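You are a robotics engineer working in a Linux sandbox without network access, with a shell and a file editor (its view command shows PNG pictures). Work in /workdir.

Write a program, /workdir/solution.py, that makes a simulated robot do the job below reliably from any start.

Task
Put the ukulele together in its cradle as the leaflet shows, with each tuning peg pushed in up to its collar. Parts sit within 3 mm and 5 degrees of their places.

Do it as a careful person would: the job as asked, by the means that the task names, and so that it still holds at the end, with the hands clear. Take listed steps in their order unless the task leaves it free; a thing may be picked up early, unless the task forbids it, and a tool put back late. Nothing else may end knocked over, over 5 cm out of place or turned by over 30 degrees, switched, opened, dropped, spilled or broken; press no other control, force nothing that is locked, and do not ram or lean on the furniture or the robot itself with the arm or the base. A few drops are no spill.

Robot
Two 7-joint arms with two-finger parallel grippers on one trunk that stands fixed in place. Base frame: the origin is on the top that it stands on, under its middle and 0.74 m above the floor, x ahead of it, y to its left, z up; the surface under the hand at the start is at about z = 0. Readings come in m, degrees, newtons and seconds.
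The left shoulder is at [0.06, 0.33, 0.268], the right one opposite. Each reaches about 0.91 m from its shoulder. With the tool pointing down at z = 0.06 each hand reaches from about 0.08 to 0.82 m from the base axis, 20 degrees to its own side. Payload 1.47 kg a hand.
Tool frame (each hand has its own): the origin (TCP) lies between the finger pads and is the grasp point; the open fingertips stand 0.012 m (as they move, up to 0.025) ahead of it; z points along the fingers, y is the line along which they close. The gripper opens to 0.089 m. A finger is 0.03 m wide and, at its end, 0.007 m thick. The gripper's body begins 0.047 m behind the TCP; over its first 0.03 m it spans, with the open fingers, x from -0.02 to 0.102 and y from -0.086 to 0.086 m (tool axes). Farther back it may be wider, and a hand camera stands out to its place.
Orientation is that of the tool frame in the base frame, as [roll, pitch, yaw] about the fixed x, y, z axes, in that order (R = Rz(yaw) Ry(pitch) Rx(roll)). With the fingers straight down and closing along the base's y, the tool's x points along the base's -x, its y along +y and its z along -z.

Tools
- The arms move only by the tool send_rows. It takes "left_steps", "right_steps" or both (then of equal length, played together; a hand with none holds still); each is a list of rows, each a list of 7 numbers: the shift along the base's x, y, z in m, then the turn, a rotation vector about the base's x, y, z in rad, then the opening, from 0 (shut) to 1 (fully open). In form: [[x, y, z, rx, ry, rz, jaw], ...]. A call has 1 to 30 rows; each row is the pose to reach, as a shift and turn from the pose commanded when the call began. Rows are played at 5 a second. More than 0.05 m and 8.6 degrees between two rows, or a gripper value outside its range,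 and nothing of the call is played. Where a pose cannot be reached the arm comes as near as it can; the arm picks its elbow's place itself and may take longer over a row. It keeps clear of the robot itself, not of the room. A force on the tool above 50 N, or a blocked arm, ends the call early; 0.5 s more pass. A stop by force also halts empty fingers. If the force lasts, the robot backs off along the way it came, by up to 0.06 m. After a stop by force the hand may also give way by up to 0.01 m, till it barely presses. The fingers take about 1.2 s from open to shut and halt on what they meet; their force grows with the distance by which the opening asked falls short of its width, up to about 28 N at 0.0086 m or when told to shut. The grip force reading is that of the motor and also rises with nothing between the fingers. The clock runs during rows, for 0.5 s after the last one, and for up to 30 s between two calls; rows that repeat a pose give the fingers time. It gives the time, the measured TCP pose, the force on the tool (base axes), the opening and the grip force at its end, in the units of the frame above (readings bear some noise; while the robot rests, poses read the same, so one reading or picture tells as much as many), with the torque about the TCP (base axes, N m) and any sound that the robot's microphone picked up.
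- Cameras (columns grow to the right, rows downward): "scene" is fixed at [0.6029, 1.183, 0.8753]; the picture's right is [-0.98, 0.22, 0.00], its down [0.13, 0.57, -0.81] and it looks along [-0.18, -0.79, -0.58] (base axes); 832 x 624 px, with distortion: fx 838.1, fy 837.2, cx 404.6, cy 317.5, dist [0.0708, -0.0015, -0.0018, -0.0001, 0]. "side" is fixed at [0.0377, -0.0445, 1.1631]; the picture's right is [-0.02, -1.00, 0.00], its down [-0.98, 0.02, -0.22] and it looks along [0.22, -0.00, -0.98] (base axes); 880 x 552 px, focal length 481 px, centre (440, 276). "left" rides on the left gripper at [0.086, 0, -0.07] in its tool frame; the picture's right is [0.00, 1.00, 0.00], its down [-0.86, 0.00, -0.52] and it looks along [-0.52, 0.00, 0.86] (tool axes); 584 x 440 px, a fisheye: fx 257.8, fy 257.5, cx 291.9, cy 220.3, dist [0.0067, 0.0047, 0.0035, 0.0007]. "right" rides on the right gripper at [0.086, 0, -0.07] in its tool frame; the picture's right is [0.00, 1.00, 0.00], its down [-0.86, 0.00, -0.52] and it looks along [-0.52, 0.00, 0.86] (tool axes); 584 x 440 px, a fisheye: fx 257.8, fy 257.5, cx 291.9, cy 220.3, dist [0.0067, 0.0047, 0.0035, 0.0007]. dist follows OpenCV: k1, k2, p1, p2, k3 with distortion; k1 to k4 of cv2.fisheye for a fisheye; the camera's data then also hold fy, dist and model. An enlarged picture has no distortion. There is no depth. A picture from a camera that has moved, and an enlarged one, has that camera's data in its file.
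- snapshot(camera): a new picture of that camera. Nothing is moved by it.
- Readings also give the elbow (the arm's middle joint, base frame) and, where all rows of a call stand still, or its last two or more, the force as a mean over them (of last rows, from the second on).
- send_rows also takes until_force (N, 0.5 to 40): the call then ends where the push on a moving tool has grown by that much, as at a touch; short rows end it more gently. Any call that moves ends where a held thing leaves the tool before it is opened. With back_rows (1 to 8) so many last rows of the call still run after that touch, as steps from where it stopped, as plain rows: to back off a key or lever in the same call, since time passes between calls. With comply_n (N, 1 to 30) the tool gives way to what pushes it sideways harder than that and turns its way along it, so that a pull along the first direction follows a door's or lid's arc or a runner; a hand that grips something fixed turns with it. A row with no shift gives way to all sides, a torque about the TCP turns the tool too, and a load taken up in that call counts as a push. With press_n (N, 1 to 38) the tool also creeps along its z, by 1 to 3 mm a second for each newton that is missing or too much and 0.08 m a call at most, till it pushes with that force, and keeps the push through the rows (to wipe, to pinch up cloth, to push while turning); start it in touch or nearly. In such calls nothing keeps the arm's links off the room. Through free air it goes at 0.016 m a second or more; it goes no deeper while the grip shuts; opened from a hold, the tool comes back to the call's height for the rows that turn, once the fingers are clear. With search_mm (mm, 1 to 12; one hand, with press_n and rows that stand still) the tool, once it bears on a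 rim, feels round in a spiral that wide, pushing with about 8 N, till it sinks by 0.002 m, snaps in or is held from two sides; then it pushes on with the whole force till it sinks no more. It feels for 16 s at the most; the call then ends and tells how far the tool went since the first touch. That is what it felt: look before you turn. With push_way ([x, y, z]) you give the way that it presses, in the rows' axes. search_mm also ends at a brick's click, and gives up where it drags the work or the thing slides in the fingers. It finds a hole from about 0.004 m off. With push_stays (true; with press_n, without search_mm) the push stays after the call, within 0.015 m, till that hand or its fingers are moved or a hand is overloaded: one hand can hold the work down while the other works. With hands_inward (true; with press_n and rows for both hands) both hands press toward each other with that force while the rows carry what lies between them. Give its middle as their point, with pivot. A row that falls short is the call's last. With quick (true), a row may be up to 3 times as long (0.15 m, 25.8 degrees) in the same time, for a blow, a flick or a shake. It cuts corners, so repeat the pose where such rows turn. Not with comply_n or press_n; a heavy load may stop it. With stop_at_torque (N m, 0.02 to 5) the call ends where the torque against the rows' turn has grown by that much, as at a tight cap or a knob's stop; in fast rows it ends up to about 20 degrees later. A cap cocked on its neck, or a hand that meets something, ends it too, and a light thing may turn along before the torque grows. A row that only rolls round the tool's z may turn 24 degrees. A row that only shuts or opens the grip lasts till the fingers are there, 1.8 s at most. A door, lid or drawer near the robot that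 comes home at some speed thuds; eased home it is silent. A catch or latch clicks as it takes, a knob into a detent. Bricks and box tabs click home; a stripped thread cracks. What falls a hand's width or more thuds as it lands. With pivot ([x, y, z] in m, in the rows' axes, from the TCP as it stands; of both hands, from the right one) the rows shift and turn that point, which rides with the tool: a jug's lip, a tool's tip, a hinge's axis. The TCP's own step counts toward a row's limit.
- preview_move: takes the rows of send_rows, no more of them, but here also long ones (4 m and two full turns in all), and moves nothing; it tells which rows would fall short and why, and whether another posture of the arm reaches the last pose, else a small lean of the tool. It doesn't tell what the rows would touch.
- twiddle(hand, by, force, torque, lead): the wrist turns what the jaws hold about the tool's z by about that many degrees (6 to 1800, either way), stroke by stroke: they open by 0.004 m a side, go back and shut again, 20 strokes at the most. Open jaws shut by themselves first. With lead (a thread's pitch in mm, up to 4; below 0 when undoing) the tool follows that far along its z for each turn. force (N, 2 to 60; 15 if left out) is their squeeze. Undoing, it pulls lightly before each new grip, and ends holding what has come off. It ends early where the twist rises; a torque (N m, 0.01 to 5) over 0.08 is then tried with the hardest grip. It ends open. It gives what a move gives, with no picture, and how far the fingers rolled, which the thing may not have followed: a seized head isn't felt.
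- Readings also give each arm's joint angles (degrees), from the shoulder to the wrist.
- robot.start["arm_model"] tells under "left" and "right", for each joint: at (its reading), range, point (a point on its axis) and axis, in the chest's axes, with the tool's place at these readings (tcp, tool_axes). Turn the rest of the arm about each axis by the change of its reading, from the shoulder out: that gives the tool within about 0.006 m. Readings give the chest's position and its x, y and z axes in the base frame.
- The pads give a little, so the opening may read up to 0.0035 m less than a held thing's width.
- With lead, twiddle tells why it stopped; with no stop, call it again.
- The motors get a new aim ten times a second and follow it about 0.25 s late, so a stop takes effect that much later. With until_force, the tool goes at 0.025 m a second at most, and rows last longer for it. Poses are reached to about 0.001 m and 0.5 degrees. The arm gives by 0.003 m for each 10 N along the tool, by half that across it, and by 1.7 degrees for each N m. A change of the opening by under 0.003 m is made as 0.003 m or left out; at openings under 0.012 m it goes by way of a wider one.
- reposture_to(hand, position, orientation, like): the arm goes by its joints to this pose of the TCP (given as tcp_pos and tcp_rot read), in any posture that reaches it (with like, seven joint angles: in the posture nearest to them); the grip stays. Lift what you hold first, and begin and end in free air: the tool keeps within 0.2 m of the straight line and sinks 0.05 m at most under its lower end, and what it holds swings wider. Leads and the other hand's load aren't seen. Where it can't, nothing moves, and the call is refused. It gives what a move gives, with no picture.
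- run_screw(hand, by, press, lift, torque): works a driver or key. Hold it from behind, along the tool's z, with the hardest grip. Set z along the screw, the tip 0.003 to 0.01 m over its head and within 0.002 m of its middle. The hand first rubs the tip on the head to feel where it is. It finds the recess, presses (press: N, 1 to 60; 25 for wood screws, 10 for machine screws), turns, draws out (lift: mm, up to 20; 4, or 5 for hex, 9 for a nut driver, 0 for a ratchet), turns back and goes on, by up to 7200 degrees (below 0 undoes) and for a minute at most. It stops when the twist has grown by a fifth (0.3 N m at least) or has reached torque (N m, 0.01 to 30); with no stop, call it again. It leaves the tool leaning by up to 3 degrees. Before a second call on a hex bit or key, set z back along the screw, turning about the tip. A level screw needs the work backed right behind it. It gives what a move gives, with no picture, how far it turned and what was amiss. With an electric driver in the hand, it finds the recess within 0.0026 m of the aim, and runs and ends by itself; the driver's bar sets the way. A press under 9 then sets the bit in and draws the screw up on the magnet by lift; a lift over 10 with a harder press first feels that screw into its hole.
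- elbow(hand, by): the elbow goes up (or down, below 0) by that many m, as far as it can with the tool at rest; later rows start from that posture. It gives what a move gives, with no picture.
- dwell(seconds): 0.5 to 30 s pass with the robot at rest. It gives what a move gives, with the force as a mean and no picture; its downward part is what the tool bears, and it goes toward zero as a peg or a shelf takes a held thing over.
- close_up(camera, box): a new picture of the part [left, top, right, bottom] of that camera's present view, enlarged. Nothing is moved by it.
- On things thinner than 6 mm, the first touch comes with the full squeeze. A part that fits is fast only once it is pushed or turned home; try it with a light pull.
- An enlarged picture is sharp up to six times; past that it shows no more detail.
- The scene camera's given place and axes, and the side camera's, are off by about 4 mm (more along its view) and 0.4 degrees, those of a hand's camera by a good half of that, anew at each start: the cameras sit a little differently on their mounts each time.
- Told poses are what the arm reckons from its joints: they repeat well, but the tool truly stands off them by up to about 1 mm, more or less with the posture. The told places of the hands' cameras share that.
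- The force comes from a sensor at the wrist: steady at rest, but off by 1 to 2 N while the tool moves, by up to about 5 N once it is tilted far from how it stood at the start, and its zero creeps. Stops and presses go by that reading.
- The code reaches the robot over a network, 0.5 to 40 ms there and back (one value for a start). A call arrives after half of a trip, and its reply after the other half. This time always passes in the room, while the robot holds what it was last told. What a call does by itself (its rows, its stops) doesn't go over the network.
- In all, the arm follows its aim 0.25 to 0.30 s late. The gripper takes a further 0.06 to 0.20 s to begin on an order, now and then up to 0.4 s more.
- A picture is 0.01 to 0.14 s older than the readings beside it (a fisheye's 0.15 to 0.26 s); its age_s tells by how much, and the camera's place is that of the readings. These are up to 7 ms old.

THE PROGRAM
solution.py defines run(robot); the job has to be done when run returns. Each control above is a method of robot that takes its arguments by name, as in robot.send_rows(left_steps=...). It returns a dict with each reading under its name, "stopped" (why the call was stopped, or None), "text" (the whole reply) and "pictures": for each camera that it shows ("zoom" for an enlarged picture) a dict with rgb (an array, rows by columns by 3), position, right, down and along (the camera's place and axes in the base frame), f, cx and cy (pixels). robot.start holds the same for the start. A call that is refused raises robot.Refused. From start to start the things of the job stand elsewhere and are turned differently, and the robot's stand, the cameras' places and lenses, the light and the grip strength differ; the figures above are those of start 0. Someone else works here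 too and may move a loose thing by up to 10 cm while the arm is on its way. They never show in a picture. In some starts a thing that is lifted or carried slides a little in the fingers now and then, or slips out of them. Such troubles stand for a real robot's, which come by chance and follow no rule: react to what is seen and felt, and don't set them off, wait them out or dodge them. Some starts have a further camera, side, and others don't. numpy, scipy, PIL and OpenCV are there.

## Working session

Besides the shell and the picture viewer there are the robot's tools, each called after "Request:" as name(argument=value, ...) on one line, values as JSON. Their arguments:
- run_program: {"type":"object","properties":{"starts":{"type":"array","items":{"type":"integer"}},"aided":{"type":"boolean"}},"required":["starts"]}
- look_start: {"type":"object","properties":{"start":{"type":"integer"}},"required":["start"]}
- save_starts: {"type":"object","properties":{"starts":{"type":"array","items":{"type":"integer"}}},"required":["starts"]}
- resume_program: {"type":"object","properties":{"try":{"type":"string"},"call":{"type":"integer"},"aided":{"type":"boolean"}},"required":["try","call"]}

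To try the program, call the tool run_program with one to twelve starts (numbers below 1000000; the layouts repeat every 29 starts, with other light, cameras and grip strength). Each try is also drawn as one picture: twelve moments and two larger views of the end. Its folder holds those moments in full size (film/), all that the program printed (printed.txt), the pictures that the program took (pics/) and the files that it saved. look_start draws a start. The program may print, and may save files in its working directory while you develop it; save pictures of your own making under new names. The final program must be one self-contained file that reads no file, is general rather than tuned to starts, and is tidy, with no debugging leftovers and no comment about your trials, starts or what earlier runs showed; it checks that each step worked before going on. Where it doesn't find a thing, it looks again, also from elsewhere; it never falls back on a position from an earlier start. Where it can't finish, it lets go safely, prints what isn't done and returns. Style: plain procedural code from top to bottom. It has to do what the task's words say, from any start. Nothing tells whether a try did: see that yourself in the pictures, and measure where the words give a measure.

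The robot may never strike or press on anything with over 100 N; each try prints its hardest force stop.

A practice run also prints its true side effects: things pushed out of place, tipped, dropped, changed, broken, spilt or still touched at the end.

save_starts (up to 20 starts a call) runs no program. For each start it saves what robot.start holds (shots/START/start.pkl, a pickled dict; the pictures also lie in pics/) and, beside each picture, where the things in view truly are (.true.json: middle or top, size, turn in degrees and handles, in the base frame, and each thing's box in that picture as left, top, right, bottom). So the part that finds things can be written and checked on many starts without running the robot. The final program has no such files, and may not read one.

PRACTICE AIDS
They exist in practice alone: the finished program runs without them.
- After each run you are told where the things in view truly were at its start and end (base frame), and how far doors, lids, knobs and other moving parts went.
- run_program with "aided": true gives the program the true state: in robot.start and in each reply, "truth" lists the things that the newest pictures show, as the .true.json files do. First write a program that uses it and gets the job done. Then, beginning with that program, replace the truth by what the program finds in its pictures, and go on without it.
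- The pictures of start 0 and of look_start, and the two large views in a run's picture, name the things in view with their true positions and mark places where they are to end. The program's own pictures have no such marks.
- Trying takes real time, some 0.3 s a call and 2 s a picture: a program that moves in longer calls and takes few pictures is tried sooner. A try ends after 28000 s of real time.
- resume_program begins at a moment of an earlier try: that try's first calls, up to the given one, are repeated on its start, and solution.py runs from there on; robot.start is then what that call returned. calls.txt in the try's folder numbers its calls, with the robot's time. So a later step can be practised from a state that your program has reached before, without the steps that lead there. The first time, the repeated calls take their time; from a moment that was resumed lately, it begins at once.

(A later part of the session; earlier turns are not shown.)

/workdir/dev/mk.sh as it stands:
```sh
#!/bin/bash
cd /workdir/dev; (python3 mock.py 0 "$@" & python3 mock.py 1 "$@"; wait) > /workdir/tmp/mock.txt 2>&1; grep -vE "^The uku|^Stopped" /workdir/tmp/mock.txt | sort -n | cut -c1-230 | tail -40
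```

```bash
cd /workdir/src; cat j_pick.py m_run.py
```

```text
# ---------------------------------------------------------------- picking up

# Edge scores: above the one a fit is trusted at once, below the other it is worthless.
SURE, FAINT = 0.55, 0.32


def refit(guesses, views, screens):
    """The guesses as the views show them; the search is widened if the last of them fits poorly."""
    fits = [fit(guesses, views, screens, 2.5)]
    for width in 1, 3:
        rough = [rough_fit(each, views, screens, 20) for each in guesses[:-1]]
        rough.append(rough_fit(altered(guesses[-1], doubt=width * guesses[-1].doubt), views, screens, 20))
        fits.append(fit(rough, views, screens, 2.5))
        best = max(fits, key=lambda fitted: sum(each.score for each in fitted))
        if best[-1].score > SURE:
            break
    return best


def best_fit(guesses, views, screens):
    return max((fit([guess], views, screens, 2.5)[0] for guess in guesses), key=lambda each: each.score)


def guess_in_hand(arm):
    """The load may have slid between the fingers, or turned about the line of their pinch."""
    pinch = arm.tool @ shift_mm(z=fingertip(arm.opening) - 4)
    return guess_of(arm.load.kind.model, arm.load.pose, spread((3, 0.7, 2), (1.5, 6, 1)), pinch)


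def lying_flat(kind, pose):
    """The nearest pose in which a thing lies flat on the table."""
    upmost = pose[:3, np.argmax(np.abs(pose[2, :3]))]
    spin = unit(np.cross(upmost * np.sign(upmost[2]), UP)) * np.arccos(min(1, abs(upmost[2])))
    level = nudged(pose @ shift(*kind.middle), np.r_[0, 0, 0, spin]) @ shift(*-kind.middle)
    return shift(z=-lowest(kind, level)) @ level


def lowest(kind, pose):
    return apply(pose, kind.hull)[:, 2].min()


def rolled(kind, pose, angle):
    return pose @ shift(*kind.middle) @ turn("x", angle) @ shift(*-kind.middle)


def resting_pose(kind, pose, views, screens):
    """A loose thing's pose as a scored guess; unless the pictures speak against it, it stands upright on the table."""
    levers = np.array([np.delete(np.ptp(kind.hull, axis=0), axis).max() / 2 for axis in range(3)])
    doubt, options = spread(3, np.maximum(2.5, 3 * MM / levers / DEG)), []
    starts = [rolled(kind, pose, roll) for roll in range(0, 360, kind.topple or 360)]

    def misgiving(seen):
        marked = edge_score(kind.markings, seen.pose, views, screens) or FAINT
        return np.clip(FAINT - marked, *both(0.15)) - seen.score - 0.05 * seen.pose[2, 2]

    for start in sorted(starts, key=lambda start: -start[2, 2]):
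        seen, = refit([guess_of(kind.model, start, doubt, start @ shift(*kind.middle))], views, screens)
        sunk = max(0, -lowest(kind, seen.pose))
        options.append((misgiving(seen) + 50 * sunk, altered(seen, pose=shift(z=sunk) @ seen.pose)))
        if min(lowest(kind, pose), lowest(kind, seen.pose)) < 0.005 and kind is not KINDS["peg"]:
            flat = guess_of(kind.model, lying_flat(kind, start), spread((3, 3, 0.3), (0.05, 0.05, 4)))
            seen, = refit([flat], views, screens)
            options.append((misgiving(seen) - 0.08, seen))
        cost, best = cheapest(options)
        if cost < -0.8 and best.pose[2, 2] > 0.9:
            break
    dbg("resting", np.array([each.score for _, each in options]))
    return best


def locate(cell, thing, views):
    """Measure a loose thing, which has to be about where it was seen."""
    seen = resting_pose(thing.kind, thing.pose, views, screens_for(cell, thing))
    dbg("locate", thing.name, seen.score, pstr(seen.pose), "moved", gap(thing.pose, seen.pose))
    dbg_show("locate", views, thing.kind.model, seen.pose, screens_for(cell, thing))
    if seen.score < max(FAINT, SURE - 0.12 * misses_at(cell, thing.name, centre_of(thing))):
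        miss(cell, thing, f"the {thing.name} is not where it was seen")
    thing.pose = seen.pose


def hover_over(tool):
    return shift(z=0.025) @ tool @ shift(z=-0.03)


def step_aside(cell, arm, pose, posture):
    """Take the tool to where it looks down on a pose from the side that has more room."""
    options = [(1, raised(arm, pose))]
    for x, y in (0, 0.07), (0, -0.07), (-0.07, 0), (0.05, 0), (0, 0):
        aside = raised(arm, pose @ shift(x, y, -0.03))
        cost, joints = best_posture(cell, arm, aside, posture)
        if cost < np.inf and bend_between(posture, joints) < 70:
            options.append((-min(room_aloft(cell, arm, joints)[0], 0.02), aside))
    travel(cell, arm, cheapest(options)[1], posture)


def inspect(cell, thing, plan):
    """Measure a lying thing from two places on the way to its grip."""
    arm, near = plan.arm, hover_over(plan.tool)
    park(cell, other_arm(cell, arm))
    set_jaw(cell, arm, plan.jaw)
    step_aside(cell, arm, near, plan.joints)
    views = [picture(cell, arm, apply(thing.pose, thing.kind.hull))]
    move(cell, arm, raised(arm, near))
    move(cell, arm, near)
    locate(cell, thing, views + [picture(cell, arm, apply(thing.pose, thing.kind.hull))])


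def backed_off(tool, distance):
    """The tool drawn back; unless it lies level, as nearly upward as its fingers can pass what is between them."""
    way = unit(UP - tool[:3, 1] * tool[2, 1]) if tool[2, 2] < -0.4 else -tool[:3, 2]
    return shift(*distance * way) @ tool


def way_out(neck_pose, thing):
    """The shortest level shift that brings a thing out from under the neck."""
    skin, roof = apply(thing.pose, thinned(thing.kind.model.skin, 5 * MM)), apply(neck_pose, KINDS["neck"].model.skin)
    roof = thinned(roof[roof[:, 2] > skin[:, 2].max() + 0.01, :2], 4 * MM)
    shifts = [distance * MM * turn("z", heading)[:3, 0] for distance in range(0, 90, 10) for heading in range(0, 360, 45)]
    return next((each for each in shifts if cdist((skin + each)[:, :2], roof).min(initial=1) > 6 * MM), shifts[0])


def close_on(cell, thing, plan):
    """Bring the open fingers round the thing and shut them; the opening has to show that they hold it."""
    arm, width, above = plan.arm, plan.grip.width, backed_off(plan.tool, 0.022)
    set_jaw(cell, arm, plan.jaw)
    move(cell, arm, above)
    glide(cell, arm, plan.tool, 2.5, until_force=6)
    if gap(arm.tool, plan.tool)[0] > 2:
        cell.balked.append((arm, plan.tool, (12, 10)))
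        glide(cell, arm, above)
        raise RuntimeError(f"the fingers met something beside the {thing.name}")
    set_jaw(cell, arm, 0)
    send(cell, arm, np.zeros((3, 6)))
    dbg("grasped", arm.opening, width, arm.force)
    if not max(1, width - 4.5) < arm.opening < width + 2:
        set_jaw(cell, arm, plan.jaw)
        move(cell, arm, above)
        raise RuntimeError(f"the fingers missed the {thing.name}")
    slide = step_between(inv(plan.grip.tool), inv(arm.tool) @ thing.pose @ plan.twin)
    arm.load, arm.hold = thing, shift(slide[0], 0, slide[2]) @ inv(plan.grip.tool)
    arm.least_opening = max(arm.opening - 6, arm.opening / 2)
    thing.taken_from.append(thing.pose)
    arm.goal, arm.put_back = plan.goal, Record(pose=thing.pose @ plan.twin, tool=plan.tool, joints=plan.joints)


def sight_load(cell, arm, lookers):
    """Measure how the arm's load sits in its fingers; gives its edge score."""
    views = [picture(cell, each, apply(arm.load.pose, arm.load.kind.hull)) for each in lookers]
    held, = refit([guess_in_hand(arm)], views, ())
    dbg("held", held.score, step_between(arm.hold, inv(arm.tool) @ held.pose) / spread(1, 1))
    dbg_show("held", views, held.model, held.pose, [])
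    if held.score > FAINT:
        arm.load.pose, arm.hold = held.pose, inv(arm.tool) @ held.pose
    return held.score


def grasp(cell, thing, plan):
    """Take the thing from the table or the other hand and lift it a little; a picture has to show it held as planned."""
    arm, giver, neck = plan.arm, other_arm(cell, plan.arm), cell.parts[-1].host
    close_on(cell, thing, plan)
    if giver.load:
        arm.put_back = plan.goal
        release(cell, giver)
        move(cell, giver, giver.tool @ shift(z=-0.08))
        park(cell, giver)
    if neck.fitted and way_out(neck.pose, thing).any():
        move(cell, arm, shift(*way_out(neck.pose, thing) + 0.003 * UP) @ arm.tool, 3)
    move(cell, arm, shift(z=0.03) @ arm.tool, 6)
    planned, score = arm.hold, sight_load(cell, arm, [arm])
    if plan.goal.seated and (score < FAINT or gap(planned, arm.hold)[1] > 10):
        cell.balked.append((arm, plan.tool, (12, 10)))
        raise RuntimeError(f"the {thing.name} does not sit in the fingers as it should")


def release(cell, arm):
    """Open the fingers a little and draw them up."""
    arm.load = None
    set_jaw(cell, arm, max(arm.opening + 7, 13))
    move(cell, arm, backed_off(arm.tool, 0.02) @ shift(z=-0.02), 8)


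def set_down(cell, arm, place):
    """Stand the load at a place on the table, and let go; if it has tipped in the fingers, the table rights it."""
    tool = place.pose @ inv(arm.hold)
    tool = tool if max(gap(tool, place.tool)) < 6 else place.tool
    hanging = max(0, lowest(arm.load.kind, place.pose) - lowest(arm.load.kind, tool @ arm.hold))
    travel(cell, arm, shift(z=0.02 + hanging) @ tool, place.joints)
    glide(cell, arm, shift(z=-0.003) @ tool, 1, until_force=3 + 3 * (hanging > 0.002))
    release(cell, arm)


def choose_grip(cell, thing, seating, aside):
    """A grip that takes the thing to its seat, or to a free place if it is to go aside or is far better gripped there.

    A large thing may go back to where it lay first. A toppled one goes to the other hand, if need be by way of a free place.
    A peg that stands on the edge of its button is set down aslant, so that it falls flat.
    """
    make_way_for(cell, thing)
    plan, best, kind = None if aside else plan_grip(cell, thing, seating.onward), cheapest(seating.best)[0], thing.kind
    cost = plan.cost if plan else np.inf
    if cost > best + 4:
        places = free_places(cell, thing, seating.best)
        back = [(0, pose) for pose in thing.taken_from[:1] if kind.size > SMALL and max(gap(pose, thing.pose)) > 20]
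        detours = [(4, seating.onward, both(12))] * (not aside) + [(max(3.5, best - 1), to_places(cell, thing, back + places))]
        if kind is KINDS["peg"] and abs(thing.pose[2, 2]) < 0.7:
            aslant = [(rest, shift_mm(z=4) @ pose @ turn("x", roll)) for rest, pose in places for roll in both(48)]
            detours += [(1, to_places(cell, thing, aslant))]
        if kind.topple and thing.pose[2, 2] < 0.5:
            flat = [(0, lying_flat(kind, pose @ turn("x", roll))) for roll in range(kind.topple, 360, kind.topple) for _, pose in places]
            detours += [(6, to_other_hand(cell, thing)), (16, to_places(cell, thing, flat))]
        for handicap, *particulars in detours:
            detour = plan_grip(cell, thing, *particulars) if handicap < cost else None
            if detour and detour.cost + handicap < cost:
                plan, cost = detour, detour.cost + handicap
        plan = plan or plan_grip(cell, thing, detours[-1][1], (-24, -12, 12, 24))
    dbg("plan", thing.name, *([plan.arm.name, plan.goal.seated or ("toppled" if plan.grip.toppled else "detour"), plan.cost, plan.grip.cost, plan.grip.width, plan.jaw, pstr(plan.grip.tool), plan.joints.round()] if plan else []))
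    return plan


def hand_over(cell, giver, seating):
    """Pass a toppled thing to the other hand, in a grip that can stand it upright."""
    thing = giver.load
    travel(cell, giver, giver.goal.pose @ inv(giver.hold), giver.goal.joints)
    plan = choose_grip(cell, thing, seating, aside=True)
    if not plan:
        balk(cell, giver, giver.tool, f"cannot pass the {thing.name} on")
    travel(cell, plan.arm, plan.tool @ shift(z=-0.09), plan.joints)
    if sight_load(cell, giver, [plan.arm, giver]) < FAINT:
        raise RuntimeError(f"the {thing.name} cannot be made out in the fingers")
    plan.tool = thing.pose @ plan.twin @ plan.grip.tool
    grasp(cell, thing, plan)
    return plan


def open_way(cell, thing, obstacles):
    """The level shift that takes a thing over free ground to where it has most room."""
    skin, ways = apply(thing.pose, thing.kind.model.skin), []
    away, rise = KDTree(skin * [1, 1, 0]), obstacles[:, 2] - skin[:, 2].min()
    ground = centre_of(thing) * [1, 1, 0] + corners(*[np.arange(-0.24, 0.24, 0.004)] * 2, [0])
    ground = ground[np.abs(away.query(ground)[0] - 0.033) < 0.03]
    level, walled = (KDTree(obstacles[among] * [1, 1, 0]).query(ground)[0] < within
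                     for among, within in ((np.abs(rise) < 0.003, 0.008), (np.abs(rise - 0.04) < 0.037, 0.004)))
    taken = walled + 0.5 * ~(level | shown_bare(cell.views[-3:], ground))
    for way in [0.04 * (levelled(thing.pose, 0) @ turn("z", heading))[:3, 0] for heading in range(0, 360, 15)]:
        gaps = np.array([away.query(ground - share * way)[0] for share in np.linspace(0.2, 1, 5)])
        cost = taken[gaps.min(axis=0) < 0.002].sum() / 25 + 2 * taken[gaps[-1] < 0.018].mean()
        cost += 20 * max(0, 0.1 - centre_of(thing)[0] - way[0])
        ways.append((cost + 2 * misses_at(cell, thing.name, centre_of(thing) + way), way))
    dbg("ways", np.array([cost for cost, _ in ways]))
    return cheapest(ways)[1]


def drag_clear(cell, thing):
    """Slide a thing that is hemmed in toward more room, under the shut fingertips."""
    skin, obstacles = apply(thing.pose, thing.kind.model.skin), obstacles_near(cell, thing, thing.pose)
    way, presses = open_way(cell, thing, obstacles), []
    for arm, spot, heading, lean in itertools.product(cell.arms, thing.kind.patch[1::3], range(0, 360, 45), (0, -1, 1)):
        top = skin[norm((skin - apply(thing.pose, spot))[:, :2]) < 0.02, 2].max()
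        tool = levelled(thing.pose @ shift(*spot), top) @ looking(0, 0, 0, heading, 25 * lean) @ shift_mm(-15 * lean, 0, -fingertip(0))
        cost, joints = comfort(cell, arm, tool)
        cost += max(crowding(cell, obstacles, shift(*share * way) @ tool, 0, 0) for share in (0, 0.5, 1))
        presses.append((cost + 50 * norm(spot - thing.kind.middle) + 0.5 * (heading % 180 > 0) + 3 * abs(lean), arm, tool, joints))
    cost, arm, tool, joints = cheapest(presses)
    dbg("drag", thing.name, arm.name, cost, way / MM, pstr(tool))
    if cost == np.inf or skin[:, 2].min() > 0.02:
        miss(cell, thing, f"there is no grip on the {thing.name}")
    park(cell, other_arm(cell, arm))
    set_jaw(cell, arm, 0)
    travel(cell, arm, shift(z=0.015) @ tool, joints)
    glide(cell, arm, shift(z=-0.01) @ tool, 1, until_force=3)
    glide(cell, arm, shift_mm(z=-1) @ arm.aim)
    if glide(cell, arm, shift(*way) @ arm.aim, 1.5, until_force=10):
        cell.misses.append((thing.name, centre_of(thing) + way))
    dbg("dragged", arm.force, pstr(arm.tool))
    thing.pose, thing.strayed = shift(*(arm.tool - tool)[:2, 3]) @ thing.pose, True
    glide(cell, arm, shift(z=0.03) @ arm.tool, 5)
    find_again(cell, thing)


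def pick_up(cell, thing, seating, aside=False):
    """Look closely at the thing, and take it as soon as the best grip is the one that the hand hovers over.

    If there is no grip on it where it lies, or several have failed there, it is slid elsewhere first.
    """
    looked = None
    if sum(norm((pose[:3, 3] - centre_of(thing))[:2]) < 0.06 for _, pose, _ in cell.balked) > 2 + 2 * (thing.kind.size > SMALL):
        cell.balked.clear()
        drag_clear(cell, thing)
    for look in range(8):
        plan = choose_grip(cell, thing, seating, aside)
        if not plan and look:
            drag_clear(cell, thing)
        elif not plan:
            locate(cell, thing, circle_over(cell, cell.arms, apply(thing.pose, thing.kind.hull)))
        elif looked and plan.arm is looked.arm and max(np.divide(gap(plan.tool, looked.tool), (40, 20))) < 1:
            grasp(cell, thing, plan)
            return hand_over(cell, plan.arm, seating) if plan.goal.pose[2, 3] > ALOFT else plan
        else:
            inspect(cell, thing, plan)
        looked = plan
    miss(cell, thing, f"there is no grip on the {thing.name}")


# ---------------------------------------------------------------- the job

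# The steps of the leaflet: the part, what it goes into, its pose there, how deep it goes in,
# how far above its seat it is let go, and the points of it that are joined (mm).
STEPS = [
    ("brace", "body", shift_mm(-19.7, 0, 0) @ turn("z", 90), 13, 0, corners(both(60), [0], [-8])),
    ("neck", "body", shift_mm(120.15, 0, 3.35), 36, 0, [(-8, 0, -39)]),
    ("soundboard", "body", shift_mm(0, 0, 3.3), 6.7, 0, corners((-80, 80), both(55), [0])),
    ("rosette", "soundboard", shift_mm(45.16, 0, 4), 8, 6, corners(both(16), both(16), [-8])),
    ("bridge", "soundboard", shift_mm(-51.65, 0, 9) @ turn("z", 90), 8.4, 0, corners(both(28), [0], [-9])),
    ("saddle", "bridge", shift_mm(0, 0, 10), 6, 0, corners(both(18), [0], [-8])),
    ("string guide", "neck", shift_mm(175.7, 0, 10) @ turn("z", 90), 6, 0, corners(both(16), [0], [-8])),
    ("fretboard", "neck", shift_mm(71, 0, 5.4), 5.8, 0, corners((-50.7, 57.6), [0], [-5.4])),
] + [("peg", "neck", shift_mm(x, 28.05 * side, -14.5) @ turn("z", -90 * side), 26.5, 0, [(24, 0, 0)])
     for side in both(1) for x in (216.4, 261.2)]


def new_cell(robot):
    """Everything that the program knows about the robot and the table."""
    arms = []
    for name in HANDS:
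        model = robot.start["arm_model"][name]
        sign = np.sign(model["axis"][0][2])
        resting = np.array([-35 if name == "left" else 0, -22, 0, 90, 0, 112, 0.0])
        arms.append(Record(name=name, signs=np.array([sign, 1] * 3 + [sign]), limits=model["range"] + JOINT_MARGINS,
                           shoulder=np.add(model["point"][0], robot.start["chest position"]), resting=resting,
                           parked=resting, aim=np.eye(4), mount=np.eye(4), jaw=FULL_OPENING, load=None, table=None,
                           way_back=np.zeros(3)))
    things = [Record(name=name, kind=KINDS[name], pose=None, strayed=True, host=None, home=None, fitted=True)
              for name in ("leaflet", "body", "rack", "holder")]
    for name, host, seat, depth, drop, joints in STEPS:
        host = next(thing for thing in things if thing.name == host)
        things.append(Record(name=name, kind=KINDS[name], pose=None, strayed=True, host=host, seat=seat, depth=depth,
                             drop=drop, joints=np.array(joints) * MM, fitted=False, workers=arms, hardest_push=0,
                             taken_from=[]))
    cell = Record(robot=robot, arms=arms, things=things, parts=[thing for thing in things if thing.host],
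                  stand=stand_model(arms), views=[], balked=[], misses=[], chance=np.random.default_rng(0), first_out=None,
                  near=np.array([-0.1, -0.55]), far=np.array([0.7, 0.7]))
    take_readings(cell, robot.start)
    return cell


def stand_clear(cell):
    """Put back what is held (but leave a peg that sticks in its hole), and raise both arms."""
    stand_back(cell, cell.arms)
    for arm in sorted(cell.arms, key=lambda arm: (bool(arm.load), arm is not cell.first_out)):
        if arm.load and at_hole(arm.load):
            if started(arm.load) or glide(cell, arm, shift(*-way_in(arm.load) * 0.02) @ arm.aim, 1, until_force=4):
                release(cell, arm)
        if arm.load:
            set_down(cell, arm, arm.put_back)
        park(cell, arm)


def in_the_way(cell, part, neck):
    """Whether the neck, once fitted, would make a loose part hard to get at."""
    seated = apply(final_pose(neck), thinned(neck.kind.model.skin, 0.01))
    if cdist(seated[:, :2], apply(part.pose, part.kind.patch)[:, :2]).min() > 0.08:
        return False
    if way_out(final_pose(neck), part).any():
        return True
    lying, neck.pose = neck.pose, final_pose(neck)
    plan = plan_grip(cell, part)
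    neck.pose = lying
    sooner = plan_grip(cell, part)
    dbg("in the way?", part.name, plan and plan.cost, sooner and sooner.cost)
    return bool(sooner) and (not plan or plan.cost > sooner.cost + 2.5)


def put_aside(cell, part, neck):
    if part.strayed:
        find_again(cell, part)
    if in_the_way(cell, part, neck):
        plan = pick_up(cell, part, seating_of(cell, part), aside=True)
        set_down(cell, plan.arm, plan.goal)


def take_handiest(cell, part):
    """Of several like parts that lie loose, let this one be that which is easiest to get at."""
    like, options = [other for other in named(cell, part.name) if not (other.fitted or at_hole(other))], []
    if len(like) > 1:
        for other in like:
            make_way_for(cell, other)
            plan = plan_grip(cell, other)
            options.append(((plan.cost if plan else 20) + 5 * misses_at(cell, other.name, centre_of(other)), other))
        _, handiest = cheapest(options)
        part.pose, handiest.pose = handiest.pose, part.pose


def fetch(cell, part):
    """Pick a part up in a grip that seats it, if need be by way of a free place on the table."""
    take_handiest(cell, part)
    seating = seating_of(cell, part)
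    for _ in range(4):
        plan = pick_up(cell, part, seating)
        if plan.goal.seated:
            return plan
        set_down(cell, plan.arm, plan.goal)
    raise RuntimeError(f"no grip brings the {part.name} to its seat")


def install(cell, part):
    """Do one step of the leaflet, or what is left of it, and see that it worked."""
    if part.strayed:
        find_again(cell, part)
    if started(part) or at_hole(part):
        examine(cell, [part])
        stand_clear(cell)
    if not (part.fitted or part.strayed or at_hole(part) or in_slot(part)):
        plan = fetch(cell, part)
        part.workers, part.host_known = [plan.arm, other_arm(cell, plan.arm)], False
        bring_to_seat(cell, plan.arm)
        if part.name == "peg":
            start_peg(cell, part.workers, part)
        else:
            part.workers = with_watcher(cell, plan.arm, part, plan.goal.joints)
            (centre_over if part.drop else lower_in)(cell, part.workers, part)
        release(cell, plan.arm)
        part.pose = shift_mm(z=-part.drop) @ part.pose
        sight_seat(cell, part.workers, part)
        part.fitted = is_home(part) and part.name != "peg"
    if at_hole(part) and not (part.fitted or part.strayed):
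        press_home(cell, part.workers, part)
        stand_clear(cell)
        examine(cell, [part])
    if in_slot(part) and not (part.fitted or part.strayed):
        square_up(cell, part, nearest_seat(part))
        examine(cell, [part])
    dbg("RESULT", part.name, still_out(part), step_between(np.eye(4), inv(nearest_seat(part)) @ part.pose) / spread(1, 1))
    if not part.fitted:
        raise RuntimeError(f"the {part.name} is not home")


def persevere(cell, action, *arguments):
    """Do something; after a trouble, put things in order and try again, unless the same trouble keeps coming."""
    cell.balked.clear()
    troubles = []
    while len(troubles) < 24 and max(map(troubles.count, troubles), default=0) < 10:
        try:
            if troubles or any(arm.load for arm in cell.arms):
                stand_clear(cell)
            return action(cell, *arguments)
        except (RuntimeError, cell.robot.Refused) as trouble:
            dbg("TROUBLE", trouble, "@", "/".join(frame.name for frame in __import__("traceback").extract_tb(trouble.__traceback__)[1:]))
            troubles.append(str(trouble))
    raise RuntimeError(troubles[-1])


def install_missing(cell, parts):
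    for part in [part for part in parts if not part.fitted]:
        for later in cell.parts[2:] if part.name == "neck" else ():
            with contextlib.suppress(RuntimeError):
                persevere(cell, put_aside, later, part)
        persevere(cell, install, part)


def complete(cell, parts, groups):
    """Fit the parts, and look over some groups of them that sit loosely, till all are home."""
    for _ in range(5):
        install_missing(cell, parts)
        for group in groups:
            persevere(cell, examine, group)
        if all(part.fitted for part in parts):
            return
    raise RuntimeError("not all parts stay in place")


def assemble(cell):
    on_body, (guide, fretboard), pegs = cell.parts[3:6], cell.parts[6:8], cell.parts[8:]
    persevere(cell, survey)
    complete(cell, cell.parts[:6], [on_body])
    install_missing(cell, cell.parts)
    persevere(cell, straighten, guide)
    complete(cell, cell.parts, [pegs, [guide], [fretboard], on_body])


def run(robot):
    cell = new_cell(robot)
    try:
        assemble(cell)
        print("The ukulele is assembled.")
    except RuntimeError as trouble:
        print(f"Stopped, because {trouble}. Not fitted:", ", ".join(part.name for part in cell.parts if not part.fitted))
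    try:
        stand_clear(cell)
    except (RuntimeError, robot.Refused) as trouble:
        print(f"The arms could not be parked, because {trouble}.")
        for arm in cell.arms:
            with contextlib.suppress(RuntimeError, robot.Refused):
                if arm.load:
                    glide(cell, arm, shift(z=-arm.tool[2, 3]) @ arm.tool, until_force=3)
                    release(cell, arm)
                move(cell, arm, raised(arm, arm.tool))
```

```bash
cd /workdir/src; grep -nE '^.{126,}$' *.py | grep -vE ':\s*dbg(_show)?\(' | awk '{print length($0)": "$0}' | cut -c1-60; python3 -m pyflakes --version; python3 -m pycodestyle --version; cat ../dev/ed.py; cat ../dev/mk.sh
```

```text
151: b_shape.py:75:    return Record(point=point, way=way, w
141: d_fit.py:87:    return np.hstack([np.c_[across, np.cros
143: d_fit.py:128:            system = [(belief, belief @ np
146: f_room.py:66:    centres = [balls[:, :3] * [1, arm.sign
160: h_survey.py:119:                credit = 1 if could_res
139: i_plan.py:45:                  *(pinch(x, -2.7, 40.7 - 
140: i_plan.py:246:        best = np.argmin(cost + ((norm(sp
141: j_pick.py:204:        detours = [(4, seating.onward, bo
151: j_pick.py:209:            flat = [(0, lying_flat(kind, 
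149: j_pick.py:259:        tool = levelled(thing.pose @ shif
145: j_pick.py:262:        presses.append((cost + 50 * norm(
142: j_pick.py:286:    if sum(norm((pose[:3, 3] - centre_of(
141: k_fit.py:78:    guess, screens, options = guess or gues
139: k_fit.py:103:    views = [picture(cell, each, points) f
import re,glob
def sub(a,b):
    P=[p for p in glob.glob('/workdir/src/*.py') if a in open(p).read()];assert len(P)==1,(a,P)
    s=open(P[0]).read();assert s.count(a)==1,(a,s.count(a));open(P[0],'w').write(s.replace(a,b))
def fn(name,new):
    """replace (or with new='' delete) a top-level function"""
    for p in glob.glob('/workdir/src/*.py'):
        s=open(p).read();m=re.search(r'^def %s\(.*?(^\n\n|\Z)'%name,s,re.S|re.M)
        if m:
            open(p,'w').write(s[:m.start()]+(new.strip('\n')+'\n'+m.group(1) if new else '')+s[m.end():]);return
    raise KeyError(name)
#!/bin/bash
cd /workdir/dev; (python3 mock.py 0 "$@" & python3 mock.py 1 "$@"; wait) > /workdir/tmp/mock.txt 2>&1; grep -vE "^The uku|^Stopped" /workdir/tmp/mock.txt | sort -n | cut -c1-230 | tail -40
python3.13: No module named pyflakes
python3.13: No module named pycodestyle
```

```bash
cd /workdir/src; grep -nE '^.{121,}$' *.py | grep -vE ':\s*dbg(_show)?\(' | cut -d: -f1,2 | tr '\n' ' '; python3 -c "import black" ; python3 -c "import yapf"; python3 -c "import autopep8"
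```

```text
b_shape.py:75 c_parts.py:25 c_parts.py:54 c_parts.py:73 c_parts2.py:26 d_fit.py:87 d_fit.py:128 d_look.py:75 d_look.py:134 d_look.py:151 f_room.py:36 f_room.py:66 f_room.py:76 f_room.py:93 f_room.py:113 g_move.py:49 g_move.py:198 h_survey.py:119 i_plan.py:31 i_plan.py:45 i_plan.py:46 i_plan.py:141 i_plan.py:155 i_plan.py:243 i_plan.py:246 j_pick.py:118 j_pick.py:158 j_pick.py:195 j_pick.py:204 j_pick.py:209 j_pick.py:259 j_pick.py:262 j_pick.py:286 k_fit.py:13 k_fit.py:28 k_fit.py:78 k_fit.py:103 k_fit.py:173 k_fit.py:246 m_run.py:37 m_run.py:183 Traceback (most recent call last):
  File "<string>", line 1, in <module>
    import black
ModuleNotFoundError: No module named 'black'
Traceback (most recent call last):
  File "<string>", line 1, in <module>
    import yapf
ModuleNotFoundError: No module named 'yapf'
Traceback (most recent call last):
  File "<string>", line 1, in <module>
    import autopep8
ModuleNotFoundError: No module named 'autopep8'
```

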